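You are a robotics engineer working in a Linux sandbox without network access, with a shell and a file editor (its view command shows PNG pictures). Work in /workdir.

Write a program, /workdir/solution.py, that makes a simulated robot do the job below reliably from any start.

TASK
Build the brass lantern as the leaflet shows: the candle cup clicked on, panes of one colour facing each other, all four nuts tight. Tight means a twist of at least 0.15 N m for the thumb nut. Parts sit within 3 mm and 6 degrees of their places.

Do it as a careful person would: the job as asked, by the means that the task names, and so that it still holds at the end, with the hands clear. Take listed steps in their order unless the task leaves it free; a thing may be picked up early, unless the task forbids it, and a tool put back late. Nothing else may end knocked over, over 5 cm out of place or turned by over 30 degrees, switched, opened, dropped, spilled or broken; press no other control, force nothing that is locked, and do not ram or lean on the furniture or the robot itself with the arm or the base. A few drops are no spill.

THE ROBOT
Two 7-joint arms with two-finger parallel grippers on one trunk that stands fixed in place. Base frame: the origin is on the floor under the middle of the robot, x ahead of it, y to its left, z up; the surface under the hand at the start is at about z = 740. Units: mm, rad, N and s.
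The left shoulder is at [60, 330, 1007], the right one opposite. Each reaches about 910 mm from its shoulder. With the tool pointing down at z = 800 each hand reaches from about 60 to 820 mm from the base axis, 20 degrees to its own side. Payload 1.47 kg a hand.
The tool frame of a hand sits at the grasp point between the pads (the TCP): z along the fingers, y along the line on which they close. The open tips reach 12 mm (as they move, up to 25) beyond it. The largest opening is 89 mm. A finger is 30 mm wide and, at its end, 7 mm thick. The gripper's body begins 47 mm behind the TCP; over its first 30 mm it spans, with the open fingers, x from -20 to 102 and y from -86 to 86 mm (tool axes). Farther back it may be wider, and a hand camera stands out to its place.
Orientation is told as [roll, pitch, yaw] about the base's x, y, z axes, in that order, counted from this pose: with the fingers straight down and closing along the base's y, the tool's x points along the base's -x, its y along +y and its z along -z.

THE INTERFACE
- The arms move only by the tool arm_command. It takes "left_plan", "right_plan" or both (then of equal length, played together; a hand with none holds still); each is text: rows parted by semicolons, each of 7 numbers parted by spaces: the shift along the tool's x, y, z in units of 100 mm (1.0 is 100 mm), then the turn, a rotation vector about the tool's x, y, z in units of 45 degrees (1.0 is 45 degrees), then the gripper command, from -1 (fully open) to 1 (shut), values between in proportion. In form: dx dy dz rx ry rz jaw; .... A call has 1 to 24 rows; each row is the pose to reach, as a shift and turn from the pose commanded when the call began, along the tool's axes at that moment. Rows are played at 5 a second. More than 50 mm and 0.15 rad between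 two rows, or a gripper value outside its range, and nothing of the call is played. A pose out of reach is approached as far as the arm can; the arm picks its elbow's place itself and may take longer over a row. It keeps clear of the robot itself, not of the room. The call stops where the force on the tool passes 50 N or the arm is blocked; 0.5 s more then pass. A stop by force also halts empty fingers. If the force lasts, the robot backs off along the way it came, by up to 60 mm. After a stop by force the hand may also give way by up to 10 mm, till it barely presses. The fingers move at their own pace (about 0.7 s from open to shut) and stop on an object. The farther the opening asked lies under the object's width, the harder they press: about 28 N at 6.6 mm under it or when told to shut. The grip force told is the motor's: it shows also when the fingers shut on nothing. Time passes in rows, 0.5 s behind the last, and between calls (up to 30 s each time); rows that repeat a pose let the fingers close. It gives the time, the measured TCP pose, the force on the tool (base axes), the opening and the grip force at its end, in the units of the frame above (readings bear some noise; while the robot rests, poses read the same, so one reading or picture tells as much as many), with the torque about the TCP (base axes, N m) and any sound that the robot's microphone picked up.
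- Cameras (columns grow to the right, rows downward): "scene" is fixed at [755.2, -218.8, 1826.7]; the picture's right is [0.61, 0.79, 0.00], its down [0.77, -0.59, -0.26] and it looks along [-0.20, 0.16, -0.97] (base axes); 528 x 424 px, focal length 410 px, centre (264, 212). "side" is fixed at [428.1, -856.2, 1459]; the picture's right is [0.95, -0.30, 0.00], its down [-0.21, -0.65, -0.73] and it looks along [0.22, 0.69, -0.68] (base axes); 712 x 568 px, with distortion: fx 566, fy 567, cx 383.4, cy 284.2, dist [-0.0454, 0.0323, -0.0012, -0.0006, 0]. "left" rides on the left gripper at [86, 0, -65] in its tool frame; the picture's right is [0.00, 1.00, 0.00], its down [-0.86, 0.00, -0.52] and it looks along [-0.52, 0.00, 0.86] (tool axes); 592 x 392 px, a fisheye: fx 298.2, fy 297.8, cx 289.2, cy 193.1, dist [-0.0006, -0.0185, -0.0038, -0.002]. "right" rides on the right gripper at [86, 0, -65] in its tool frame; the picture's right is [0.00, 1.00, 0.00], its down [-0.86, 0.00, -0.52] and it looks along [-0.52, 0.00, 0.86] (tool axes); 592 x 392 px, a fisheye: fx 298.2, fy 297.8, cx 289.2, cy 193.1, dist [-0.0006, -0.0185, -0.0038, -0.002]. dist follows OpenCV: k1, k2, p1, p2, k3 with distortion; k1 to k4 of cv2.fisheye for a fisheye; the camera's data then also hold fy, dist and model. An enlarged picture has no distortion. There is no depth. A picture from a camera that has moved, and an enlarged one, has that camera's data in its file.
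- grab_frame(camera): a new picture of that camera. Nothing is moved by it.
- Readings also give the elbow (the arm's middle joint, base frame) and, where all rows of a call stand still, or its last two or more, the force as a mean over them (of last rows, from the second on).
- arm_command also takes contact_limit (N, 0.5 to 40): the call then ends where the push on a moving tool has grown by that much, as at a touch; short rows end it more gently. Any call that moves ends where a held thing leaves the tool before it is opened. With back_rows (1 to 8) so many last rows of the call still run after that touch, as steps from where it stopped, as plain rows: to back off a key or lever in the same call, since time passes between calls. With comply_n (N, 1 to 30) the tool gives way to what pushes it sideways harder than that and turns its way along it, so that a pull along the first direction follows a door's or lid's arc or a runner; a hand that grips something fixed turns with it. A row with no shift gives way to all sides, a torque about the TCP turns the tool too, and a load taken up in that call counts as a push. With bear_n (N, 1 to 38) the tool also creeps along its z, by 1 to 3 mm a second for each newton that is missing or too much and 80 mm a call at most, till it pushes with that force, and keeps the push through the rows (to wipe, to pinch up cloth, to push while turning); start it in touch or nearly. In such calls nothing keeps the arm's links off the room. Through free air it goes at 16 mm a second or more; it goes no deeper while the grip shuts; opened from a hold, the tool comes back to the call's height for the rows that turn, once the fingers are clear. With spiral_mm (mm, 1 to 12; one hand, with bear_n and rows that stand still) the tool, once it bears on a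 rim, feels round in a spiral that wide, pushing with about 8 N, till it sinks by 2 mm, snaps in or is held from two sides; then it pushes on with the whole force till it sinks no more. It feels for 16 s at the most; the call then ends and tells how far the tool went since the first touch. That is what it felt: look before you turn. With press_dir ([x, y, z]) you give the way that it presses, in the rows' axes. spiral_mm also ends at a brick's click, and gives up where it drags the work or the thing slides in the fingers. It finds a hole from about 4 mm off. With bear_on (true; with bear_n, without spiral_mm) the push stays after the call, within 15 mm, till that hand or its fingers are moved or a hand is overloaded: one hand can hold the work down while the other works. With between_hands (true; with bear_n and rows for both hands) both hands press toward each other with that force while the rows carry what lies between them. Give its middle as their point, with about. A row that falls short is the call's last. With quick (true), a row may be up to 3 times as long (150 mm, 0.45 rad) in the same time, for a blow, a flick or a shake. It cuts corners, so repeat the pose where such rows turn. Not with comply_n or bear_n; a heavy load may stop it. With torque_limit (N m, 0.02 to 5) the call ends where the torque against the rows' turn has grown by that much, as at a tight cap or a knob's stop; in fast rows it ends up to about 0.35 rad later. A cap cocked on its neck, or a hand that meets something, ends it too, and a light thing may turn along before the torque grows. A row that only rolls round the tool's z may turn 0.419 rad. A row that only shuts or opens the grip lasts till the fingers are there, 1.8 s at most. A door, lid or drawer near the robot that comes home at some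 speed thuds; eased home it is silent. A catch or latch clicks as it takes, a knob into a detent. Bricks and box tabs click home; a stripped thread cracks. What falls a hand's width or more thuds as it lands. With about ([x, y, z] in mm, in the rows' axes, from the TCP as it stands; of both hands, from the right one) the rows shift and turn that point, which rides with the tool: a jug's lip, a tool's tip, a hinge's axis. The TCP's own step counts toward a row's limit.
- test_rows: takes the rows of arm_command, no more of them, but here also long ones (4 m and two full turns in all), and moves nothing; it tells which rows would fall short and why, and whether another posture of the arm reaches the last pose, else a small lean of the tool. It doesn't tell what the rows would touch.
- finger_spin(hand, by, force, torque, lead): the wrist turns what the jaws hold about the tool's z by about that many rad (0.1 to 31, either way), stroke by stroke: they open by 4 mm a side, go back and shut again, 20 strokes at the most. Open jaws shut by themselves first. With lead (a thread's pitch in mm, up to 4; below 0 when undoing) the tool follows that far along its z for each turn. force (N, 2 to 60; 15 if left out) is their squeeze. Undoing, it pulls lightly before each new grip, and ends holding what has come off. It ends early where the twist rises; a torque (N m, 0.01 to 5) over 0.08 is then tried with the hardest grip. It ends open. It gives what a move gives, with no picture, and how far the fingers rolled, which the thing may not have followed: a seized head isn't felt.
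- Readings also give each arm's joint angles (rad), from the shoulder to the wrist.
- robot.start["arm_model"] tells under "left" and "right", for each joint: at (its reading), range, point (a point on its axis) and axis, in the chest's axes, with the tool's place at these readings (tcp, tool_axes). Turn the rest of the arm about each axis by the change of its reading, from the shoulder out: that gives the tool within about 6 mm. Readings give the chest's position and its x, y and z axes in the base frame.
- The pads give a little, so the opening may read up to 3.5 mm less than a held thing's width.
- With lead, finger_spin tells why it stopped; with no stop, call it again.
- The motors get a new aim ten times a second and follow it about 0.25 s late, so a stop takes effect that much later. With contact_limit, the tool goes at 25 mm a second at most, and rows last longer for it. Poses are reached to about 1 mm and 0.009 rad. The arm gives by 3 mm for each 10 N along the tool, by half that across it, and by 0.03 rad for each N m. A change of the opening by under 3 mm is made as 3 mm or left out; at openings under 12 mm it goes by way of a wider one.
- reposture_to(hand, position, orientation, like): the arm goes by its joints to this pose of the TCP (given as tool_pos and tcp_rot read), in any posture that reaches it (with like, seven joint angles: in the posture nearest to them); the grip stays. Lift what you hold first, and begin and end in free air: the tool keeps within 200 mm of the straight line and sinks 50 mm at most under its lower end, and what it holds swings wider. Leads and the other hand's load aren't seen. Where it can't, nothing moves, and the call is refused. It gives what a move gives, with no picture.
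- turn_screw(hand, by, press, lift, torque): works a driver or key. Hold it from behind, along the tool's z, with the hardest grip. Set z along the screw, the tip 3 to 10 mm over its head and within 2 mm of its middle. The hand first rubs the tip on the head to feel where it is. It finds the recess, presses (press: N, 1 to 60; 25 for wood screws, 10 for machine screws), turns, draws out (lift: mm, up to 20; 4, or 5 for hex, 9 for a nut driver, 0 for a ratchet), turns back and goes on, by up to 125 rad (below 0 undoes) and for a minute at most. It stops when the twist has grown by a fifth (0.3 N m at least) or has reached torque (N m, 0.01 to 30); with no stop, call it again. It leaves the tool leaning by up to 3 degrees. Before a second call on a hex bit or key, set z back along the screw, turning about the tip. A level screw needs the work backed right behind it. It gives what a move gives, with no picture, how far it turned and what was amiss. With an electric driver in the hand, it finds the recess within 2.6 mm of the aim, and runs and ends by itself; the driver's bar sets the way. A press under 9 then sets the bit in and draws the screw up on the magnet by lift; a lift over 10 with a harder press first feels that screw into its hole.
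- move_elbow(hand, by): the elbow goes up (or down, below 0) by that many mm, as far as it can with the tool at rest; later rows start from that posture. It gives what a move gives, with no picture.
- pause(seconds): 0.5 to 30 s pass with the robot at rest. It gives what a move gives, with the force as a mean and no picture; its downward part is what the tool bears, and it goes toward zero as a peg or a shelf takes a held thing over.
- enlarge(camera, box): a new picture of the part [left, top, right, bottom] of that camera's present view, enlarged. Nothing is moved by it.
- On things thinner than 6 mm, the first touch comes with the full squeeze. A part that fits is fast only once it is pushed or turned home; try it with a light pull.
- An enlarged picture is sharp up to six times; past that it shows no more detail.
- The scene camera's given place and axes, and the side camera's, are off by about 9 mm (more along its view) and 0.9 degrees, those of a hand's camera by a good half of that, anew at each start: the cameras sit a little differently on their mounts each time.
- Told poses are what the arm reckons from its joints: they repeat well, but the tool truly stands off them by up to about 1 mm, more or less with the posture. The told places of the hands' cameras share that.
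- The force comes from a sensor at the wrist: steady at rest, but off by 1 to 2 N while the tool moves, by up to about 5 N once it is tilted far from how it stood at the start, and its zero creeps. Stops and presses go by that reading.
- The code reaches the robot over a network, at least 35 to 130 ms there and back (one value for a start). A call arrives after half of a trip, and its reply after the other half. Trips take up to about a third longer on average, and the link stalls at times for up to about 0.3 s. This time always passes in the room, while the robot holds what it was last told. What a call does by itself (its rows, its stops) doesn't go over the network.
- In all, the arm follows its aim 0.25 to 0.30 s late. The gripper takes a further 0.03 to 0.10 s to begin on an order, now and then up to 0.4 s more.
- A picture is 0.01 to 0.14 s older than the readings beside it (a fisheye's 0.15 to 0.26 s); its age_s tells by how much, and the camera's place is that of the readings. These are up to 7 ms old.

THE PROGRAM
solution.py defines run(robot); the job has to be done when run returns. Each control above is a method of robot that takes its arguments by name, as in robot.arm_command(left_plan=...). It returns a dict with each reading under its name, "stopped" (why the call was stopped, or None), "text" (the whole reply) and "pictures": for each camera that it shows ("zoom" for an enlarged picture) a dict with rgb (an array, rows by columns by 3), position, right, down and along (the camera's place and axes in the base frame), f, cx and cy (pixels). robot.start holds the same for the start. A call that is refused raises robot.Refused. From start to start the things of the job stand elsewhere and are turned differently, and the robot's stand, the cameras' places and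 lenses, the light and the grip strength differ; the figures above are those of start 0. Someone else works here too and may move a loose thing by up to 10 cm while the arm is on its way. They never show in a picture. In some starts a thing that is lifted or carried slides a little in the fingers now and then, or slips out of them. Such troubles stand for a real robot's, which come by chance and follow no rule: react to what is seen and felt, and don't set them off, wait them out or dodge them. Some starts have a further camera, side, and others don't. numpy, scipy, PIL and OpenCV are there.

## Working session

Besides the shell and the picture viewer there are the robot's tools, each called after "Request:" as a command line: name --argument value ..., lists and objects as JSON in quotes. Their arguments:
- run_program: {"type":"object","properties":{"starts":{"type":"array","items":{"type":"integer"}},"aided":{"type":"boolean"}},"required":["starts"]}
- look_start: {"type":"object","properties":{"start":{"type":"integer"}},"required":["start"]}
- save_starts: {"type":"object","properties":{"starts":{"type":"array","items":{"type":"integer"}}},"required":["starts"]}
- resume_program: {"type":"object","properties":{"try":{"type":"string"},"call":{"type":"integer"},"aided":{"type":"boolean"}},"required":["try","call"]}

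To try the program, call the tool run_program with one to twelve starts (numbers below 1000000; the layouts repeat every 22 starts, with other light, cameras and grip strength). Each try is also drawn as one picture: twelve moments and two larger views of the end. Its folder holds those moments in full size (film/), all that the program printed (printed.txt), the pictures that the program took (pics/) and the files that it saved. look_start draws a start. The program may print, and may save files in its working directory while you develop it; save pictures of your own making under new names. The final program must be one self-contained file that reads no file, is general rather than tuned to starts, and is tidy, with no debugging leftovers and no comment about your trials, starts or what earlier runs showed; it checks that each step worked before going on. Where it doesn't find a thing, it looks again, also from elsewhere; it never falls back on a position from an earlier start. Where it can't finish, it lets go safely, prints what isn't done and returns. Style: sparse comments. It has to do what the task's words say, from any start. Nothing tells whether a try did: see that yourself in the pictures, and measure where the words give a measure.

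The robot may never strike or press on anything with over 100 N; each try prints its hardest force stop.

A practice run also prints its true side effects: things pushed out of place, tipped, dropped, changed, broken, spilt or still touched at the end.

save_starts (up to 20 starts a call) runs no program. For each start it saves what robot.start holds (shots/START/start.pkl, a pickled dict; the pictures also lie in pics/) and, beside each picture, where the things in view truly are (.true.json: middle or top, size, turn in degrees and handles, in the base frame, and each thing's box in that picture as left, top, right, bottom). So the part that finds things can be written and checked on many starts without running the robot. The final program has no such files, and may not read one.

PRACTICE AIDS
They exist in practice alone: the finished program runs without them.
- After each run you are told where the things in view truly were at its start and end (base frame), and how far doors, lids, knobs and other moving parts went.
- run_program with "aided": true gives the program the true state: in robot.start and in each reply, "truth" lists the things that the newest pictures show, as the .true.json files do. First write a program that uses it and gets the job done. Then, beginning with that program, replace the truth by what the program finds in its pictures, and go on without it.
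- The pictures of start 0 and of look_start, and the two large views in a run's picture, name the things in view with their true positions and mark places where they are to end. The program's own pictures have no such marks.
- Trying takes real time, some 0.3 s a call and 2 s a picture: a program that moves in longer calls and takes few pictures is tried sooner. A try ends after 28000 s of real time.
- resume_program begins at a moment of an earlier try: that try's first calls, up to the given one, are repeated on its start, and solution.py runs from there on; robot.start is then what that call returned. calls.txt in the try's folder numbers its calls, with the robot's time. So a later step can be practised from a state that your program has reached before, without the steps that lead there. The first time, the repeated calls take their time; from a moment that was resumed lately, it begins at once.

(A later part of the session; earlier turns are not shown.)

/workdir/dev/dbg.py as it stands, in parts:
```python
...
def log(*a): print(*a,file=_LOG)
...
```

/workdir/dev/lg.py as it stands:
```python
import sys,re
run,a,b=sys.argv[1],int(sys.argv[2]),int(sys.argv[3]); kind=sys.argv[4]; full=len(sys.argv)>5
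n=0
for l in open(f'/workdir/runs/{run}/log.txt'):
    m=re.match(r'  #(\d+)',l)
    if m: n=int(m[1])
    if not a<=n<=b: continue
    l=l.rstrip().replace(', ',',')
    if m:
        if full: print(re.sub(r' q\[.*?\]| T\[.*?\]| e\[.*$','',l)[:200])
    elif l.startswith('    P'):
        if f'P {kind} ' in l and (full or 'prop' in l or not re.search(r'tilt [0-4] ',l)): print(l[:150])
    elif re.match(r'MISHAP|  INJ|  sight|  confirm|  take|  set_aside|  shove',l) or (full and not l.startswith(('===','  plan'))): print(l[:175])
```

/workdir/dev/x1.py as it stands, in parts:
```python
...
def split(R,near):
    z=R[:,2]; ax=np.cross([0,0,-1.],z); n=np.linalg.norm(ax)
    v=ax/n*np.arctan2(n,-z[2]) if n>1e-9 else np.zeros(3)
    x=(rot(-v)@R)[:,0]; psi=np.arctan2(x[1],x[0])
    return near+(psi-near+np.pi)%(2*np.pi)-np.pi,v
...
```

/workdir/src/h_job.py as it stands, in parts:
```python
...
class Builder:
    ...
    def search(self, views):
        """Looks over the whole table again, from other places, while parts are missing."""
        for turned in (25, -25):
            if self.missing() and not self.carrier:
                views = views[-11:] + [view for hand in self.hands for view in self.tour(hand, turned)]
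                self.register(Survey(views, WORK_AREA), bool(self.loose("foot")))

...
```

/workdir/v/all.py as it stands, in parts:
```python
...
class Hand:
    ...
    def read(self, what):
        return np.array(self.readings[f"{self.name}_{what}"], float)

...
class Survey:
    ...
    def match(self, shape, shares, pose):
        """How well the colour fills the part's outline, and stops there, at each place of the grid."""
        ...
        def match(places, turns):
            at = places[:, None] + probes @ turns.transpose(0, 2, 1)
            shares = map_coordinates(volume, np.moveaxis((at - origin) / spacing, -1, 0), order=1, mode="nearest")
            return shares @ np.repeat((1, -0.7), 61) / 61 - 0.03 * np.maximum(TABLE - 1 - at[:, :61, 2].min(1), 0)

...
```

```bash
cd /workdir; cat > dev/t40.py <<'E'
import re,glob,numpy as np
from scipy.spatial.transform import Rotation as Ro
for f in sorted(glob.glob('/workdir/runs/0[12]*/log.txt')):
    L=open(f).read().split('\n'); last=None
    for i,l in enumerate(L):
        m=re.match(r'  sight (pane\w*) \[(.*?)\] R\[(.*?)\].*tilt (\d+) z\[(.*?),',l)
        if m and int(m[4])>70:
            R=Ro.from_rotvec(np.radians(eval(m[3]))).as_matrix()
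            blk=L[i+1:i+12]
            calls=[b for b in blk if b.startswith('  #')]
            if len(calls)<5 or "'contact_limit': 3" not in calls[2]: continue
            z=[float(re.search(r'-> \[.*?, .*?, (.*?)\]',c)[1]) for c in calls[1:5]]
            op=[re.search(r'op(.*?)/',c)[1] for c in calls[1:5]]
            F=[re.search(r'F\[.*?, .*?, (.*?)\]',c)[1] for c in calls[1:5]]
            print(f.split('/')[3],re.match(r'  #(\d+)',calls[0])[1],m[1],m[2],'tilt short %.1f long %.1f'%(np.degrees(np.arcsin(R[2,2])),np.degrees(np.arcsin(R[2,0]))),m[4],m[5],z,op[0],op[-1],F,re.search(r'e(\[.*?\])(\[.*?\])$',calls[3])[2])
E
python3 dev/t40.py
```

```text
019_start39 362 pane 658.5, 262.1, 761.9 tilt short 0.1 long 0.6 90 762.0 [788.2, 776.8, 783.0, 783.0] 88.1 72.4 ['-0.5', '-0.3', '-0.1', '-0.1'] [0.0, -0.0, -0.0]
019_start39 446 pane 609.6, 277.0, 763.1 tilt short 0.2 long 0.5 90 762.0 [787.4, 780.6, 783.8, 784.4] 88.7 72.4 ['-0.8', '0.4', '-0.6', '-0.2'] [-0.02, 0.17, -0.06]
019_start39 505 pane 674.2, 179.7, 743.0 tilt short -0.1 long 0.8 90 740.0 [762.5, 761.5, 767.3, 767.8] 88.7 0.0 ['-0.8', '-0.1', '-0.7', '1.3'] [-0.11, 0.01, -0.12]
019_start39 616 pane 670.8, 176.1, 741.2 tilt short 0.3 long -0.9 90 740.0 [763.2, 758.6, 760.5, 761.7] 80.4 72.4 ['-0.4', '-0.4', '-0.7', '1.3'] [-0.0, -0.0, -0.0]
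020_start44 349 panel 669.1, 59.3, 746.1 tilt short -0.3 long 7.4 90 740.0 [775.2, 766.8, 768.0, 768.0] 51.7 35.9 ['-0.3', '-0.2', '-0.4', '-0.2'] [-0.0, -0.0, 0.0]
020_start44 531 panel 668.6, 189.6, 778.7 tilt short -0.8 long -40.7 90 749.0 [799.6, 792.4, 794.8, 794.7] 52.1 35.5 ['0.1', '0.0', '0.0', '0.0'] [-0.0, 0.0, -0.0]
020_start45 272 panel 525.9, 82.4, 744.1 tilt short 6.4 long 4.0 97 740.0 [772.0, 771.8, 772.9, 772.9] 52.0 0.0 ['0.6', '0.3', '0.0', '-0.2'] [0.49, 0.02, 0.61]
020_start45 294 panel 509.7, 114.7, 747.5 tilt short -6.0 long 4.2 97 740.0 [771.0, 767.5, 768.6, 768.4] 52.0 36.0 ['0.0', '0.3', '-0.1', '-0.3'] [0.02, 0.13, 0.1]
020_start45 504 pane 605.1, 197.9, 764.7 tilt short -0.0 long -0.2 90 762.0 [777.9, 770.6, 775.7, 775.9] 88.7 72.4 ['-0.9', '-0.7', '-0.9', '-1.0'] [0.0, -0.0, 0.0]
020_start46 387 pane 477.6, 358.4, 741.4 tilt short 17.7 long -10.3 108 732.0 [776.9, 768.3, 773.5, 773.5] 88.4 72.4 ['-0.8', '0.6', '-1.0', '-0.9'] [-0.03, -0.05, -0.11]
020_start46 402 pane 633.7, 486.0, 741.9 tilt short -0.0 long -0.4 90 740.0 [766.5, 759.5, 763.8, 763.8] 88.4 72.4 ['-1.7', '-0.5', '-1.7', '-1.6'] [-0.01, 0.04, -0.04]
020_start46 585 pane 608.9, 159.3, 742.8 tilt short -0.0 long 0.8 90 740.0 [765.8, 760.0, 762.2, 762.6] 80.0 72.4 ['-0.7', '0.0', '-0.9', '-0.6'] [0.11, 0.02, -0.04]
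020_start46 600 pane 728.4, 104.9, 742.9 tilt short -0.4 long 2.0 90 740.0 [766.6, 759.6, 763.2, 763.9] 88.4 72.4 ['-2.1', '-1.2', '-1.8', '-1.8'] [-0.07, -0.07, 0.08]
020_start50 189 panel 543.7, 169.2, 741.8 tilt short -0.5 long 0.3 90 740.0 [771.0, 767.0, 769.4, 769.3] 52.0 35.5 ['-0.3', '0.4', '-0.3', '-0.4'] [-0.0, -0.0, -0.0]
020_start50 203 panel 656.4, 171.5, 741.4 tilt short 0.0 long -1.2 90 740.0 [770.9, 767.5, 768.8, 768.9] 51.7 36.0 ['-0.1', '1.0', '0.0', '-0.2'] [-0.28, -0.05, 0.11]
020_start51 338 panel 654.4, 81.1, 741.7 tilt short -0.0 long -0.6 90 740.0 [772.1, 766.6, 768.7, 769.3] 52.1 35.7 ['0.2', '0.8', '0.1', '2.0'] [-0.01, -0.13, 0.02]
020_start51 355 panel 692.6, 496.9, 741.2 tilt short 0.5 long -0.9 90 740.0 [768.5, 766.0, 767.0, 767.0] 51.7 36.1 ['1.0', '1.6', '0.8', '0.6'] [-0.01, 0.07, 0.02]
020_start51 376 panel 685.6, 473.7, 741.6 tilt short -0.6 long -0.3 90 740.0 [768.7, 765.8, 766.8, 766.9] 52.1 36.1 ['1.3', '1.7', '1.5', '1.6'] [0.05, -0.04, 0.09]
020_start51 520 pane 546.2, 430.1, 747.0 tilt short -0.2 long -7.1 90 740.0 [771.9, 761.0, 765.2, 765.4] 88.9 72.6 ['-0.4', '-0.1', '0.0', '0.1'] [0.0, -0.0, 0.0]
022_start53 523 panel 629.2, 139.3, 753.5 tilt short 0.4 long -0.1 90 752.0 [779.1, 771.3, 773.3, 773.5] 52.1 35.9 ['1.2', '1.8', '1.1', '1.6'] [0.01, -0.11, -0.0]
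022_start53 537 panel 609.3, 453.7, 742.2 tilt short -0.5 long 0.4 90 740.0 [768.0, 762.7, 765.0, 767.5] 52.1 0.0 ['1.3', '1.6', '1.5', '5.9'] [-0.0, -0.0, 0.0]
022_start53 562 panel 641.4, 489.6, 741.3 tilt short 0.7 long 0.1 90 740.0 [766.7, 762.9, 765.0, 767.3] 51.7 0.0 ['1.4', '2.3', '1.2', '5.8'] [-0.08, -0.08, -0.0]
022_start53 587 panel 652.1, 499.8, 741.7 tilt short -0.5 long -0.2 90 740.0 [767.0, 762.7, 764.8, 767.5] 51.7 0.0 ['1.3', '1.9', '1.2', '6.4'] [0.0, -0.0, -0.0]
022_start53 612 panel 608.4, 455.6, 742.1 tilt short -0.7 long -0.2 90 740.0 [767.8, 762.9, 764.8, 767.3] 52.1 0.0 ['1.4', '1.8', '1.1', '6.3'] [-0.08, -0.08, -0.0]
022_start53 636 panel 620.5, 464.3, 741.7 tilt short -0.3 long -0.1 90 740.0 [767.5, 762.6, 764.4, 764.4] 51.7 35.9 ['1.2', '1.9', '1.3', '1.3'] [-0.0, -0.0, 0.0]
022_start53 650 panel 614.8, 482.5, 741.8 tilt short -0.4 long -0.2 90 740.0 [767.2, 762.9, 764.6, 774.8] 51.7 10.1 ['1.4', '1.9', '1.3', '13.2'] [0.0, 0.0, -0.0]
022_start53 675 panel 612.2, 484.7, 741.6 tilt short -0.5 long 0.2 90 740.0 [767.7, 762.8, 764.7, 767.5] 52.5 0.0 ['1.1', '1.7', '0.9', '5.0'] [0.0, 0.0, -0.0]
022_start53 700 panel 662.1, 475.8, 741.6 tilt short 0.2 long 0.3 90 740.0 [767.0, 762.6, 764.9, 767.3] 51.7 0.0 ['1.2', '1.7', '1.1', '5.6'] [0.01, 0.06, 0.0]
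022_start53 725 panel 670.5, 475.5, 741.5 tilt short 1.0 long 0.4 90 740.0 [767.6, 763.0, 765.1, 767.4] 52.1 0.0 ['1.1', '1.9', '1.2', '5.3'] [0.0, 0.0, 0.0]
022_start53 750 panel 680.3, 475.3, 741.3 tilt short 0.6 long 0.1 90 740.0 [766.9, 762.8, 764.9, 767.4] 52.1 0.0 ['1.4', '2.6', '1.0', '6.3'] [0.0, 0.06, 0.0]
022_start53 775 panel 686.2, 474.8, 741.6 tilt short 0.4 long -0.2 90 740.0 [767.9, 762.9, 764.7, 767.4] 51.7 0.0 ['1.4', '2.3', '1.1', '5.7'] [0.0, 0.0, -0.0]
022_start53 801 panel 692.9, 475.8, 741.5 tilt short 0.3 long -0.1 90 740.0 [767.6, 762.5, 764.7, 767.2] 52.1 0.0 ['1.2', '1.8', '1.6', '5.7'] [0.0, 0.11, -0.0]
022_start53 826 panel 650.1, 475.9, 741.4 tilt short -0.1 long 0.4 90 740.0 [767.4, 762.5, 764.6, 767.4] 51.7 0.0 ['1.6', '2.2', '1.1', '6.4'] [0.0, -0.11, -0.12]
022_start53 850 panel 661.3, 474.8, 742.0 tilt short -0.6 long 0.1 90 740.0 [771.1, 766.5, 768.4, 768.5] 52.1 35.9 ['0.9', '1.9', '0.8', '0.9'] [-0.0, 0.11, -0.04]
022_start53 864 panel 663.0, 471.1, 741.7 tilt short 0.1 long 0.2 90 740.0 [767.4, 762.5, 764.9, 764.9] 51.7 35.9 ['1.5', '2.4', '1.4', '1.4'] [0.05, 0.07, 0.0]
022_start53 878 panel 698.0, 477.0, 741.1 tilt short 0.2 long 0.1 90 740.0 [767.2, 762.6, 764.8, 764.7] 51.7 35.9 ['1.5', '2.4', '1.6', '1.4'] [0.11, 0.02, 0.0]
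022_start53 905 panel 660.6, 470.0, 741.3 tilt short -0.4 long 0.2 90 740.0 [767.2, 762.5, 764.5, 767.2] 52.1 0.0 ['1.1', '2.2', '1.5', '6.2'] [-0.02, 0.11, 0.0]
022_start53 931 panel 676.6, 474.2, 741.7 tilt short -0.5 long -0.1 90 740.0 [767.1, 763.0, 764.9, 767.2] 51.7 0.0 ['1.6', '1.9', '1.5', '5.6'] [-0.0, 0.0, 0.0]
022_start53 955 panel 690.6, 476.1, 741.9 tilt short -0.2 long 0.2 90 740.0 [767.8, 762.6, 764.5, 764.6] 52.1 35.9 ['1.5', '2.4', '1.3', '1.4'] [-0.03, 0.11, 0.0]
022_start53 970 panel 662.7, 478.0, 741.7 tilt short -0.6 long -0.1 90 740.0 [767.1, 762.8, 764.8, 767.3] 51.7 0.0 ['1.6', '1.9', '1.7', '5.9'] [-0.02, 0.11, -0.0]
022_start53 995 panel 710.6, 487.0, 741.5 tilt short 0.1 long 0.0 90 740.0 [767.4, 762.6, 764.6, 775.1] 52.1 9.2 ['1.6', '2.3', '1.5', '13.0'] [0.11, 0.02, 0.0]
022_start53 1019 panel 707.2, 484.0, 741.7 tilt short 0.1 long 0.2 90 740.0 [767.4, 762.6, 764.5, 764.7] 52.1 35.9 ['1.6', '2.4', '1.7', '2.2'] [0.0, 0.0, -0.0]
022_start53 1034 panel 692.0, 494.3, 741.6 tilt short 0.1 long -0.5 90 740.0 [767.6, 762.7, 764.9, 767.3] 51.7 0.0 ['1.8', '2.0', '1.5', '5.7'] [0.0, 0.0, 0.0]
022_start53 1058 panel 682.0, 480.3, 741.6 tilt short -0.1 long -0.0 90 740.0 [770.4, 766.3, 768.6, 768.8] 51.7 35.9 ['1.5', '1.7', '1.1', '3.2'] [-0.0, -0.0, -0.11]
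022_start53 1072 panel 698.8, 487.8, 741.1 tilt short 0.4 long -0.3 90 740.0 [767.4, 762.5, 764.7, 767.5] 51.7 0.0 ['1.4', '2.5', '1.7', '5.4'] [0.0, 0.0, -0.0]
```

```bash
cd /workdir; cat > dev/t41.py <<'E'
import re,glob,sys
for f in sorted(glob.glob('/workdir/runs/%s*/log.txt'%sys.argv[1])):
    L=open(f).read().split('\n'); out=[]; inj=False; step=''
    for i,l in enumerate(L):
        if 'INJECTED' in l: inj=True
        if l.startswith('MISHAP'):
            if 'slipped' in l and not inj:
                prev=[x for x in L[max(0,i-12):i] if x.startswith('  #')]
                k=[re.search(r'-> (\[.*?\])',x)[1] for x in prev if 'left the tool' in x or 'held' in x]
                out.append('%s %s %s'%(l.split()[1],l.split()[5],k[-1:] ))
            inj=False
    p=f.replace('log.txt','printed.txt')
    try: pr=open(p).read().strip().split('\n')[-1][-70:]
    except: pr=''
    print(f.split('/')[3],out,'|',pr)
E
python3 dev/t41.py 01[3-9]; python3 dev/t41.py 02
```

```text
013_start0 [] | The lantern is built.
013_start2 ['370 panel []'] | panel, panel, panel, pane, pane, pane, pane, roof, nut, nut, nut, nut.
013_start3 [] | The lantern is built.
013_start4 [] | Not fitted: pane, pane, roof, nut, nut, nut, nut.
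014_start10 [] | The lantern is built.
014_start11 [] | itted: panel, panel, pane, pane, pane, pane, roof, nut, nut, nut, nut.
014_start2 [] | Not fitted: pane, pane, roof, nut, nut, nut, nut.
014_start4 [] | Not fitted: nut, nut, nut.
014_start5 [] | panel, panel, panel, pane, pane, pane, pane, roof, nut, nut, nut, nut.
014_start7 [] | panel, panel, panel, pane, pane, pane, pane, roof, nut, nut, nut, nut.
014_start8 ["204 panel ['[553.5, 207.7, 825.9]']"] | Not fitted: pane, pane, pane, pane, roof, nut, nut, nut, nut.
014_start9 ["37 nut ['[518.8, -454.3, 830.9]']", "195 panel ['[586.4, 129.5, 962.5]']"] | panel, panel, panel, pane, pane, pane, pane, roof, nut, nut, nut, nut.
015_start7 [] | 
016_start11 [] | Not fitted: nut, nut.
016_start12 ["172 post ['[719.5, -176.6, 898.7]']", "377 nut ['[601.2, -324.2, 807.5]']"] | The lantern is built.
016_start2 ["239 pane ['[587.5, 268.8, 993.4]']"] | Not fitted: pane, pane, pane, pane, roof, nut, nut, nut, nut.
016_start4 [] | Not fitted: nut, nut.
016_start5 [] | The lantern is built.
016_start7 [] | Not fitted: nut, nut.
016_start8 [] | The lantern is built.
016_start9 [] | The lantern is built.
017_start7 [] | 
018_start0 [] | 37.0, 957.0] -> [([578.0, -375.0, 798.0], -173.0, 12, [749.0, 847.0])]
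018_start1 [] | mishap 175 375s
018_start10 [] | -254.0, 957.0] -> [([646.0, -369.0, 786.0], -99.0, 0, [749.0, 823.0])]
018_start11 [] | , -242.0, 957.0] -> [([669.0, -375.0, 786.0], 4.0, 0, [749.0, 823.0])]
018_start3 [] | 9.0, 957.0] -> [([641.0, -271.0, 778.0], -180.0, 129, [705.0, 851.0])]
018_start4 [] | -521.0, 963.0] -> [([707.0, -595.0, 783.0], 117.0, 4, [740.0, 827.0])]
018_start5 [] |  -189.0, 957.0] -> [([692.0, -328.0, 786.0], 76.0, 0, [749.0, 823.0])]
018_start6 [] | -63.0, 957.0] -> [([669.0, -219.0, 801.0], 177.0, 15, [749.0, 853.0])]
018_start8 [] | 52.0, 957.0] -> [([650.0, -294.0, 804.0], -159.0, 18, [749.0, 858.0])]
018_start9 [] | 19.0, 958.0] -> [([615.0, -140.0, 913.0], -137.0, 17, [857.0, 969.0])]
019_start22 [] | The lantern is built.
019_start23 [] | The lantern is built.
019_start24 ["219 panel ['[735.7, 236.5, 826.9]']"] | The lantern is built.
019_start25 [] | Not fitted: panel, pane, pane, pane, pane, roof, nut, nut, nut, nut.
019_start26 [] | The lantern is built.
019_start35 [] | The lantern is built.
019_start36 [] | The lantern is built.
019_start39 ["119 post ['[643.5, -70.0, 907.4]']", "252 panel ['[687.9, 256.1, 826.9]']", "329 pane ['[569.4, 187.2, 872.8]']", "347 pane ['[644.8, 222.9, 874.6]']", "431 pane ['[634.3, 195.6, 873.0]']"] | The lantern is built.
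020_start44 ["516 panel ['[630.5, 171.2, 910.6]']"] | Not fitted: panel, pane, pane, pane, pane, roof, nut, nut, nut, nut.
020_start45 ["121 cup ['[542.1, -151.5, 824.8]']"] | 573; nut tries 1 call 741; nut tries 1 call 797; The lantern is built.
020_start46 [] | IndexError: list index out of range
020_start47 [] | 500; nut tries 1 call 614; nut tries 1 call 678; The lantern is built.
020_start48 ["397 pane ['[678.3, 226.0, 856.4]']"] | 15; pane tries 1 call 427; nut tries 1 call 641; The lantern is built.
020_start49 [] | Not fitted: panel, pane, pane, pane, pane, roof, nut, nut, nut, nut.
020_start50 [] | panel, panel, panel, pane, pane, pane, pane, roof, nut, nut, nut, nut.
020_start51 ["362 panel ['[649.0, 418.0, 872.8]']", "721 pane ['[647.4, 317.2, 910.1]']"] | pane tries 3 call 733; Not fitted: pane, roof, nut, nut, nut, nut.
022_start45 [] | <run_path>.Mishap: the fingers missed the panel
022_start53 ["884 panel ['[674.8, 510.6, 789.0]']"] | <run_path>.Mishap: the fingers missed the panel
```

```bash
cd /workdir; python3 dev/lg.py 022_start53 20 480 panel f | grep -v "^  #" | grep -v "tilt [0-4] truth d\[.\{0,18\}\] yaw -8..0 tilt 0" | cut -c1-210 | head -120
```

```text
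  inspect [523.0,-244.0,764.0] [('cup','',0.86,0.63,'t0'),('nut','',0.81,0.44,'t14')] truth d[-0.4,-0.4,1.6] yaw 119.0 tilt 0 z[749.0,776.0]
  inspect [591.0,-412.0,763.0] [('nut','',0.85,0.6,'t90')]
  inspect [523.0,-402.0,762.0] [('nut','',0.73,0.57,'t90')]
  inspect [601.0,-532.0,753.0] [('nut','',0.73,0.66,'t90')]
  inspect [627.0,-280.0,762.0] [('nut','',0.61,0.54,'t90')]
  register post 95.4s
    missing []
  rack score 0.61 step [-0.2,0.6,-0.5] [-0.0,-0.01,-0.05] doubt [0.05,0.05,0.15]
  sight panel [615.0,176.4,748.6] R[-0.4,-0.4,93.2] scores [0.87] truth d[-0.1,0.4,-0.4] yaw -87.0 tilt 0 z[749.0,785.0]
  feel -> -0.11436067591045604 2.6s
  take -> ('left','[-0.0,0.0,42.6] R[0.0,180.0,0.0]') 15.1s
  feel -> -0.2863180542246002 1.9s
MISHAP 78 try 1 test
  lantern [736.1,-8.5,740.2] R[-0.2,0.0,83.3] score 0.62 step [0.3,0.0,0.7] [-0.11,0.13,-0.12] truth d[-0.0,0.4,-0.5] yaw 173.0 tilt 0 z[740.0,892.0]
  inspect [652.0,176.0,752.0] [('panel','',0.83,0.74,'t90'),('panel','p',0.78,0.67,'t90'),('panel','p',0.78,0.67,'t90'),('panel','p',0.78,0.67,'t90'),('panel','p',0.78,0.67,'t
  register post 25.7s
    P panel brass  [651.7,176.2,751.6] 0.74 tilt 90 truth d[-0.3,0.2,0.6] yaw -86.0 tilt 90 z[749.0,752.0]
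    missing []
>> before [651.7,176.2,751.6] truth d[-0.3,0.2,0.6] yaw -86.0 tilt 90 z[749.0,752.0]
  feel -> 4.979881512916941 2.1s
  !! shove the panel had to be pushed free
>> the panel had to be pushed free
MISHAP 98 try 1 the panel had to be pushed free
  lantern [736.0,-8.5,740.8] R[-0.1,0.2,83.2] score 0.62 step [0.1,-0.2,0.6] [0.02,0.22,-0.03] truth d[-0.1,0.7,0.2] yaw 173.0 tilt 0 z[740.0,892.0]
  inspect [652.0,175.0,751.0] [('panel','',0.85,0.69,'t90'),('panel','p',0.8,0.65,'t90'),('panel','p',0.8,0.65,'t90'),('panel','p',0.8,0.65,'t90'),('panel','p',0.79,0.65,'t90'
  register post 28.2s
    P panel brass  [652.1,174.7,751.3] 0.69 tilt 90 truth d[0.1,-0.3,0.3] yaw -86.0 tilt 90 z[749.0,752.0]
    missing []
>> before [652.1,174.7,751.3] truth d[0.1,-0.3,0.3] yaw -86.0 tilt 90 z[749.0,752.0]
  feel -> 5.358407653858553 2.6s
  !! shove the panel had to be pushed free
>> the panel had to be pushed free
MISHAP 120 try 1 the panel had to be pushed free
  lantern [736.0,-8.7,740.4] R[-0.2,0.1,83.2] score 0.61 step [-0.3,0.1,-0.5] [-0.09,0.21,-0.01] truth d[0.1,0.8,0.8] yaw 173.0 tilt 0 z[740.0,892.0]
  inspect [652.0,176.0,751.0] [('panel','',0.86,0.64,'t92'),('panel','p',0.8,0.6,'t91'),('panel','p',0.8,0.6,'t91'),('panel','p',0.8,0.6,'t91'),('panel','p',0.8,0.6,'t89'),('p
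  register post 26.3s
    P panel brass  [652.2,175.8,750.9] 0.64 tilt 92 truth d[0.2,-0.2,-0.1] yaw -86.0 tilt 90 z[749.0,752.0]
    missing []
>> after [652.2,175.8,750.9] truth d[0.2,-0.2,-0.1] yaw -86.0 tilt 90 z[749.0,752.0]
STEP 0 back ()
  !! take no grasp suits the panel
  !! set_aside no grasp suits the panel
  feel -> 5.601882134841857 2.5s
  !! shove the panel had to be pushed free
MISHAP 141 try 1 the panel had to be pushed free
  lantern [736.2,-8.5,740.1] R[-0.1,0.1,83.2] score 0.62 step [-0.0,-0.2,-0.2] [-0.04,0.14,-0.01] truth d[-0.1,0.6,0.4] yaw 173.0 tilt 0 z[740.0,892.0]
  inspect [652.0,177.0,750.0] [('panel','',0.85,0.62,'t91'),('panel','p',0.8,0.58,'t90'),('panel','p',0.8,0.58,'t91'),('panel','p',0.8,0.58,'t90'),('panel','p',0.8,0.58,'t90')
  register post 32.2s
    P panel brass  [652.0,176.9,750.4] 0.62 tilt 91 truth d[0.0,-0.1,-0.6] yaw -87.0 tilt 90 z[749.0,752.0]
    missing []
  !! take no grasp suits the panel
  !! set_aside no grasp suits the panel
  feel -> 5.820402021478851 3.4s
  !! shove the panel had to be pushed free
MISHAP 163 try 2 the panel had to be pushed free
  lantern [736.2,-8.9,739.8] R[-0.2,-0.0,83.2] score 0.62 step [-0.5,0.1,-0.3] [-0.16,0.13,0.01] truth d[0.1,0.7,0.1] yaw 173.0 tilt 0 z[740.0,892.0]
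  inspect [652.0,178.0,750.0] [('panel','',0.84,0.59,'t91'),('panel','p',0.78,0.54,'t91'),('panel','p',0.78,0.55,'t89'),('panel','p',0.78,0.55,'t89'),('panel','p',0.78,0.55,'t
  register post 26.5s
    P panel brass  [652.0,178.2,750.4] 0.59 tilt 91 truth d[0.0,-0.8,-0.6] yaw -87.0 tilt 90 z[749.0,752.0]
    missing []
  !! take no grasp suits the panel
  !! set_aside no grasp suits the panel
  feel -> 6.18149023482087 3.3s
  !! shove the panel had to be pushed free
MISHAP 186 try 3 the panel had to be pushed free
  lantern [736.3,-8.8,740.1] R[-0.2,0.1,83.2] score 0.61 step [0.2,-0.2,0.3] [-0.11,0.19,0.02] truth d[-0.0,0.3,-0.2] yaw 173.0 tilt 0 z[740.0,892.0]
  inspect [652.0,180.0,751.0] [('panel','',0.84,0.49,'t89'),('panel','p',0.79,0.45,'t89'),('panel','p',0.79,0.45,'t91'),('panel','p',0.79,0.45,'t89'),('panel','p',0.78,0.45,'t
  register post 29.8s
    P panel brass  [652.2,179.6,751.1] 0.49 tilt 89 truth d[0.2,-0.4,0.1] yaw -87.0 tilt 90 z[749.0,752.0]
    missing []
  !! take no grasp suits the panel
  !! set_aside no grasp suits the panel
  feel -> 5.489257777186445 2.3s
  !! shove the panel had to be pushed free
MISHAP 207 try 4 the panel had to be pushed free
  lantern [736.1,-8.6,739.9] R[-0.2,-0.0,83.2] score 0.61 step [-0.0,0.2,-0.3] [-0.15,0.12,0.01] truth d[0.1,0.5,0.1] yaw 173.0 tilt 0 z[740.0,892.0]
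  inspect [652.0,181.0,751.0] [('panel','',0.84,0.53,'t90'),('panel','p',0.79,0.49,'t90'),('panel','p',0.79,0.49,'t90'),('panel','p',0.79,0.49,'t90'),('panel','p',0.79,0.49,'t
  register post 28.2s
    P panel brass  [652.3,180.6,750.8] 0.53 tilt 90 truth d[-0.7,-0.4,-0.2] yaw -87.0 tilt 90 z[749.0,752.0]
    missing []
  !! take no grasp suits the panel
  !! set_aside no grasp suits the panel
  feel -> 5.84702065397374 2.9s
  !! shove the panel had to be pushed free
MISHAP 230 try 5 the panel had to be pushed free
  lantern [736.0,-8.6,739.6] R[-0.2,0.1,83.2] score 0.59 step [0.0,0.0,-0.3] [-0.07,0.18,-0.0] truth d[-0.1,0.6,-0.1] yaw 173.0 tilt 0 z[740.0,892.0]
  inspect [652.0,179.0,751.0] [('panel','',0.84,0.45,'t90'),('panel','p',0.8,0.42,'t89'),('panel','p',0.79,0.42,'t89'),('panel','p',0.79,0.42,'t89'),('panel','p',0.79,0.41,'t9
  register post 29.7s
    P panel brass  [651.7,179.2,751.2] 0.45 tilt 90 truth d[-0.3,0.2,0.2] yaw -87.0 tilt 90 z[749.0,752.0]
    missing []
  !! take no grasp suits the panel
  !! set_aside no grasp suits the panel
  feel -> 5.243568373771581 2.7s
  !! shove the panel had to be pushed free
MISHAP 252 try 6 the panel had to be pushed free
  lantern [736.0,-8.4,739.9] R[-0.2,0.1,83.2] score 0.60 step [0.1,-0.0,0.4] [-0.07,0.21,-0.01] truth d[-0.1,0.7,-0.4] yaw 173.0 tilt 0 z[740.0,892.0]
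  inspect [652.0,181.0,751.0] [('panel','',0.84,0.44,'t91'),('panel','p',0.79,0.4,'t91'),('panel','p',0.79,0.4,'t90'),('panel','p',0.79,0.4,'t90'),('panel','p',0.79,0.4,'t90')
  register post 31.1s
    P panel brass  [652.0,180.5,751.1] 0.44 tilt 91 truth d[0.0,-0.5,0.1] yaw -87.0 tilt 90 z[749.0,752.0]
    missing []
  !! take no grasp suits the panel
  !! set_aside no grasp suits the panel
  feel -> 5.364382318625923 2.5s
  !! shove the panel had to be pushed free
MISHAP 273 try 7 the panel had to be pushed free
  lantern [736.1,-8.4,740.1] R[-0.2,0.1,83.2] score 0.61 step [-0.2,-0.1,0.2] [-0.07,0.13,0.02] truth d[-0.1,0.9,-0.1] yaw 173.0 tilt 0 z[740.0,892.0]
  inspect [652.0,182.0,751.0] [('panel','',0.84,0.53,'t90'),('panel','p',0.79,0.5,'t90'),('panel','p',0.79,0.5,'t90'),('panel','p',0.79,0.5,'t90'),('panel','p',0.79,0.5,'t90')
  register post 26.7s
    P panel brass  [652.2,181.9,751.2] 0.53 tilt 90 truth d[0.2,-0.1,0.2] yaw -87.0 tilt 90 z[749.0,752.0]
    missing []
  !! take no grasp suits the panel
  !! set_aside no grasp suits the panel
  feel -> 5.404831111523751 2.3s
  !! shove the panel had to be pushed free
MISHAP 296 try 8 the panel had to be pushed free
  lantern [735.9,-8.6,740.3] R[-0.2,0.1,83.2] score 0.60 step [-0.2,0.1,0.2] [-0.05,0.18,-0.01] truth d[0.0,0.7,0.1] yaw 173.0 tilt 0 z[740.0,892.0]
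  inspect [652.0,180.0,751.0] [('panel','',0.82,0.36,'t91'),('panel','p',0.78,0.32,'t89'),('panel','p',0.78,0.32,'t89'),('panel','p',0.78,0.33,'t89'),('panel','p',0.78,0.32,'t
  register post 28.0s
    P panel brass  [651.9,180.4,750.9] 0.36 tilt 91 truth d[-0.1,-0.6,-0.1] yaw -87.0 tilt 90 z[749.0,752.0]
    missing []
```

```bash
cd /workdir; python3 dev/lg.py 022_start45 20 2000 panel f | grep -v "^  #" | grep -v "tilt [0-4] truth d\[.\{0,18\}\] yaw -...0 tilt 0" | cut -c1-190 | tail -50
```

```text
    missing [('cup','brass',1)]
  !! take no grasp suits the panel
  !! set_aside no grasp suits the panel
  feel -> 4.959432852619765 3.7s
  !! shove the panel had to be pushed free
MISHAP 636 try 7 the panel had to be pushed free
  inspect [646.0,196.0,751.0] [('panel','',0.79,0.38,'t90'),('panel','p',0.74,0.34,'t89'),('panel','p',0.73,0.34,'t89'),('panel','p',0.73,0.34,'t89'),('panel','p',0.73,0.34,'t
  inspect [667.0,-101.0,759.0] [('cup','',0.39,0.13,'t90')] truth d[123.0,53.9,-3.5] yaw 163.0 tilt 0 z[749.0,776.0]
  inspect [795.0,-111.0,759.0] [('cup','',0.38,0.0,'t90')] truth d[251.1,44.5,-3.1] yaw 163.0 tilt 0 z[749.0,776.0]
  inspect [526.0,231.0,768.0] [('cup','',0.33,0.34,'t103')] truth d[-17.7,385.7,5.7] yaw 163.0 tilt 0 z[749.0,776.0]
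  register post 106.8s
    P panel brass  [646.1,195.8,751.1] 0.38 tilt 90 truth d[-0.9,-0.2,0.1] yaw -94.0 tilt 90 z[749.0,752.0]
    missing []
  !! take no grasp suits the panel
  !! set_aside no grasp suits the panel
  feel -> 5.289749790706657 3.4s
  !! shove the panel had to be pushed free
MISHAP 681 try 8 the panel had to be pushed free
  inspect [646.0,194.0,752.0] [('panel','',0.77,0.29,'t90'),('panel','p',0.71,0.25,'t90'),('panel','p',0.71,0.25,'t90'),('panel','p',0.71,0.24,'t89'),('panel','p',0.7,0.24,'t8
  inspect [698.0,-185.0,768.0] [('cup','',0.65,0.07,'t90')] truth d[153.9,-29.6,6.0] yaw 163.0 tilt 0 z[749.0,776.0]
  inspect [793.0,-102.0,759.0] [('cup','',0.41,0.0,'t90')] truth d[249.4,53.4,-2.9] yaw 163.0 tilt 0 z[749.0,776.0]
  inspect [530.0,226.0,769.0] [('cup','',0.34,0.0,'t86')] truth d[-14.2,380.8,7.4] yaw 163.0 tilt 0 z[749.0,776.0]
  register post 87.5s
    missing [('panel','brass',1),('cup','brass',1)]
  lantern [690.6,-3.6,740.1] R[0.1,-0.1,43.9] score 0.54 step [0.2,0.4,0.3] [0.02,-0.14,-0.03] truth d[-1.4,-0.1,-0.1] yaw 44.0 tilt 0 z[740.0,892.0]
  inspect [646.0,194.0,752.0] [('panel','',0.79,0.28,'t90'),('panel','p',0.73,0.23,'t89'),('panel','p',0.73,0.23,'t89'),('panel','p',0.73,0.23,'t89'),('panel','p',0.73,0.23,'t
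  register post 60.4s
    missing [('panel','brass',1)]
  lantern [691.0,-3.5,740.4] R[-0.0,-0.0,43.9] score 0.55 step [0.5,-0.1,0.2] [-0.05,-0.02,0.01] truth d[-1.5,0.3,0.1] yaw 44.0 tilt 0 z[740.0,892.0]
  inspect [646.0,194.0,752.0] [('panel','',0.77,0.31,'t90'),('panel','p',0.71,0.27,'t92'),('panel','p',0.71,0.27,'t90'),('panel','p',0.71,0.27,'t90'),('panel','p',0.71,0.27,'t
  register post 62.2s
    P panel brass  [544.6,196.1,766.9] 0.45 tilt 5 truth d[0.6,0.1,-0.1] yaw -92.0 tilt 0 z[749.0,785.0]
    P panel brass  [673.8,190.3,766.9] 0.42 tilt 5 truth d[-2.2,-0.7,-0.1] yaw -92.0 tilt 0 z[749.0,785.0]
    missing [('panel','brass',1)]
>> back
  rack score 0.54 step [-0.2,1.3,-0.3] [-0.0,-0.0,-0.06] doubt [0.05,0.13,0.11]
  sight panel [675.3,191.9,748.7] R[0.0,-0.0,87.5] scores [0.8] truth d[-0.7,0.9,-0.3] yaw -92.0 tilt 0 z[749.0,785.0]
  feel -> 0.09248272977822611 1.6s
  !! take the fingers missed the panel
Traceback (most recent call last):
  File "solution.py",line 2329,in run
    hand,_=b.take(part,lambda:b.easiest(part,[home],(28,)))
           ~~~~~~^^^^^^^^^^^^^^^^^^^^^^^^^^^^^^^^^^^^^^^^^^
  File "solution.py",line 2209,in g
    try: r=f(self,*a,**k)
           ~^^^^^^^^^^^^^
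  File "solution.py",line 1739,in take
    raise Mishap(f"the fingers missed the {part.kind}",part)
<run_path>.Mishap: the fingers missed the panel
```

```bash
cd /workdir; grep -n "  #" runs/022_start45/log.txt | tail -9 | cut -c1-260; grep "plan" runs/022_start45/log.txt | tail -3 | cut -c1-250; ls runs/022_start45/*.jpg | tail -3; python3 dev/lg.py 022_start53 296 480 panel f | grep -v "^  #" | grep -E "inspect|P panel|sight|MISHAP|missing" | cut -c1-150 | head -50
```

```text
1141:  #792 2277s/2206 l arm_c n20  -> [639.9, 195.3, 914.9] F[0.0, 0.4, -1.1] T[-0.06, -0.08, -0.03] op88.7/0.1 q[0.1, 0.3, 0.1, 2.0, -0.1, 0.5, 0.0]  e[-0.4, 0.0, 0.5][0.26, -0.06, -0.27]
1142:  #794 2282s/2210 l arm_c n21  -> [659.3, 214.5, 912.9] F[0.0, 0.3, -1.1] T[-0.01, -0.03, -0.01] op88.7/0.0 q[0.4, 0.5, -0.1, 1.6, -0.1, 1.0, 1.3]  e[-0.2, 0.3, 0.1][-0.08, -0.28, 0.12]
1170:  #796 2288s/2216 l arm_c n18  -> [669.2, 209.6, 873.5] F[0.3, -0.3, -1.1] T[0.09, 0.02, 0.0] op32.6/0.0 q[0.2, 0.6, 0.1, 1.5, -0.3, 1.1, -0.1]  e[0.5, 0.9, -0.0][0.06, -0.14, 0.15]
1171:  #797 2292s/2218 l arm_c n17  -> [675.5, 204.7, 839.8] F[-0.2, 0.1, -0.9] T[0.04, -0.04, -0.03] op32.6/0.0 q[0.1, 0.7, 0.3, 1.4, -0.5, 1.2, -1.1]  e[0.1, 0.0, -0.2][0.0, -0.0, 0.02]
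1174:  #799 2293s/2220 l arm_c n2  -> [676.7, 210.1, 825.3] F[0.0, 0.3, -0.9] T[0.01, -0.01, -0.02] op32.6/0.0 q[0.1, 0.8, 0.2, 1.4, -0.5, 1.1, -1.1]  e[0.6, -0.0, 0.0][0.01, -0.0, 0.13]
1175:  #800 2296s/2222 l arm_c n8 {'contact_limit': 4} -> [676.9, 220.8, 786.8] F[0.1, 0.3, -1.1] T[0.01, 0.0, -0.01] op32.6/0.1 q[0.1, 0.8, 0.2, 1.4, -0.5, 1.0, -1.1]  e[0.3, 0.3, 0.2][0.01, -0.0, 0.13]
1177:  #801 2297s/2223 l arm_c n1  -> [676.8, 220.6, 786.6] F[-1.6, 0.7, 0.0] T[0.04, 0.04, -0.17] op11.9/28.1 q[0.1, 0.8, 0.2, 1.4, -0.5, 1.0, -1.1]  e[0.2, 0.1, -0.0][0.01, -0.0, -0.27]
1178:  #802 2298s/2224 l arm_c n1  -> [676.8, 220.6, 786.6] F[0.0, 0.1, -0.7] T[0.02, -0.01, -0.02] op32.6/0.0 q[0.1, 0.8, 0.2, 1.4, -0.5, 1.0, -1.1]  e[0.2, 0.1, -0.0][0.01, -0.0, -0.27]
1179:  #803 2299s/2225 l arm_c n3  -> [675.7, 205.7, 840.0] F[0.3, 0.4, -0.6] T[-0.02, 0.03, 0.01] op32.6/0.2 q[0.1, 0.7, 0.3, 1.4, -0.5, 1.2, -1.1]  e[-0.3, -0.6, 0.3][0.01, -0.0, -0.27]
  plan right panel [646.1, 195.8, 751.1] None 0.0s
  plan left panel [673.8, 190.3, 766.9] ('cost 1.00', '[28.7, 0.0, 37.9] R[0.0, 165.0, -0.0]', 33, 'pick', [107.89, 0.86, -1.11, 0.37], [0.1, 0.26, -0.96], 'place', [84.94, 1.0, -1.18, 0.31], [0.01, 0.26, -0.97]) 0.1s
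  plan right panel [673.8, 190.3, 766.9] None 0.4s
runs/022_start45/d757_inspect.jpg
runs/022_start45/d795_inspect.jpg
runs/022_start45/d798_panel.jpg
MISHAP 296 try 8 the panel had to be pushed free
  inspect [652.0,180.0,751.0] [('panel','',0.82,0.36,'t91'),('panel','p',0.78,0.32,'t89'),('panel','p',0.78,0.32,'t89'),('panel','p',0.78,0.33,'t89'),
    P panel brass  [680.5,179.3,767.1] 0.52 tilt 0 truth d[-0.5,-0.7,0.1] yaw -87.0 tilt 0 z[749.0,785.0]
    P panel brass  [548.8,172.1,767.0] 0.53 tilt 0 truth d[-0.2,0.1,0.0] yaw -87.0 tilt 0 z[749.0,785.0]
    P panel brass  [746.4,182.9,767.1] 0.50 tilt 1 truth d[-0.6,-0.1,0.1] yaw -87.0 tilt 0 z[749.0,785.0]
    P panel brass  [651.9,180.4,750.9] 0.36 tilt 91 truth d[-0.1,-0.6,-0.1] yaw -87.0 tilt 90 z[749.0,752.0]
    missing []
MISHAP 317 try 9 the panel had to be pushed free
  inspect [652.0,182.0,751.0] [('panel','',0.82,0.4,'t90'),('panel','p',0.78,0.36,'t90'),('panel','p',0.78,0.37,'t89'),('panel','p',0.78,0.36,'t90'),(
    P panel brass  [680.6,179.5,767.1] 0.52 tilt 0 truth d[-0.4,-0.5,0.1] yaw -87.0 tilt 0 z[749.0,785.0]
    P panel brass  [548.9,172.1,767.0] 0.55 tilt 0 truth d[-0.1,0.1,-0.0] yaw -87.0 tilt 0 z[749.0,785.0]
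    P panel brass  [746.4,183.0,767.1] 0.50 tilt 1 truth d[-0.6,-1.0,0.1] yaw -87.0 tilt 0 z[749.0,785.0]
    P panel brass  [652.0,181.6,751.3] 0.40 tilt 90 truth d[0.0,-0.4,0.3] yaw -87.0 tilt 90 z[749.0,752.0]
    missing []
MISHAP 339 try 10 the panel had to be pushed free
  inspect [652.0,183.0,751.0] [('panel','',0.83,0.4,'t90'),('panel','p',0.79,0.38,'t91'),('panel','p',0.79,0.38,'t89'),('panel','p',0.78,0.38,'t89'),(
    P panel brass  [680.7,179.8,767.2] 0.52 tilt 0 truth d[-0.3,-0.2,0.2] yaw -87.0 tilt 0 z[749.0,785.0]
    P panel brass  [548.9,172.2,766.7] 0.55 tilt 0 truth d[-0.1,0.2,-0.3] yaw -87.0 tilt 0 z[749.0,785.0]
    P panel brass  [746.6,183.2,767.2] 0.51 tilt 0 truth d[-0.4,-0.8,0.2] yaw -87.0 tilt 0 z[749.0,785.0]
    P panel brass  [651.9,182.7,751.3] 0.40 tilt 90 truth d[-0.1,-0.3,0.3] yaw -87.0 tilt 90 z[749.0,752.0]
    missing []
MISHAP 361 try 11 the panel had to be pushed free
  inspect [652.0,181.0,751.0] [('panel','',0.83,0.23,'t90'),('panel','p',0.78,0.18,'t90'),('panel','p',0.78,0.19,'t90'),('panel','p',0.78,0.19,'t90'),
    P panel brass  [680.5,179.8,767.3] 0.53 tilt 0 truth d[-0.5,-0.2,0.3] yaw -87.0 tilt 0 z[749.0,785.0]
    P panel brass  [548.6,172.4,766.8] 0.56 tilt 1 truth d[-0.4,0.4,-0.2] yaw -87.0 tilt 0 z[749.0,785.0]
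    P panel brass  [746.4,183.2,767.2] 0.51 tilt 0 truth d[-0.6,-0.8,0.2] yaw -87.0 tilt 0 z[749.0,785.0]
    missing [('panel','brass',1)]
  inspect [652.0,181.0,750.0] [('panel','',0.85,0.31,'t91'),('panel','p',0.8,0.27,'t91'),('panel','p',0.8,0.27,'t91'),('panel','p',0.8,0.27,'t91'),('p
    P panel brass  [680.5,179.8,767.3] 0.54 tilt 0 truth d[-0.5,-0.2,0.3] yaw -87.0 tilt 0 z[749.0,785.0]
    P panel brass  [548.7,172.2,766.9] 0.55 tilt 1 truth d[-0.3,0.2,-0.1] yaw -87.0 tilt 0 z[749.0,785.0]
    P panel brass  [746.5,183.2,767.1] 0.51 tilt 1 truth d[-0.5,-0.8,0.1] yaw -87.0 tilt 0 z[749.0,785.0]
    missing [('panel','brass',1)]
  inspect [652.0,181.0,751.0] [('panel','',0.83,0.27,'t90'),('panel','p',0.79,0.24,'t91'),('panel','p',0.79,0.23,'t91'),('panel','p',0.79,0.23,'t90'),
    P panel brass  [681.1,179.4,767.1] 0.54 tilt 0 truth d[0.1,-0.6,0.1] yaw -87.0 tilt 0 z[749.0,785.0]
    P panel brass  [548.9,171.8,766.6] 0.48 tilt 1 truth d[-0.1,-0.2,-0.4] yaw -87.0 tilt 0 z[749.0,785.0]
    P panel brass  [746.7,183.5,767.0] 0.51 tilt 2 truth d[-0.3,-0.5,-0.0] yaw -87.0 tilt 0 z[749.0,785.0]
    missing [('panel','brass',1)]
  sight panel [680.5,178.7,748.7] R[0.2,0.1,93.3] scores [0.75] truth d[-0.4,-1.3,-0.3] yaw -87.0 tilt 0 z[749.0,785.0]
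MISHAP 460 try 1 test
  inspect [651.0,178.0,755.0] [('panel','',0.95,0.21,'t89'),('panel','p',0.92,0.49,'t89'),('panel','p',0.92,0.37,'t91'),('panel','p',0.92,0.4,'t89'),(
    P panel brass  [548.6,172.4,766.8] 0.57 tilt 0 truth d[-0.4,0.4,-0.2] yaw -87.0 tilt 0 z[749.0,785.0]
    P panel brass  [746.4,183.3,767.0] 0.51 tilt 0 truth d[-0.6,-0.7,0.0] yaw -87.0 tilt 0 z[749.0,785.0]
    P panel brass  [680.5,179.9,767.0] 0.50 tilt 0 truth d[28.5,1.9,13.0] yaw -85.0 tilt 90 z[752.0,755.0]
    P panel brass propped [651.6,178.1,755.4] 0.49 tilt 91 truth d[-0.4,0.1,1.4] yaw -85.0 tilt 90 z[752.0,755.0]
    missing []
MISHAP 480 try 1 the panel had to be pushed free
```

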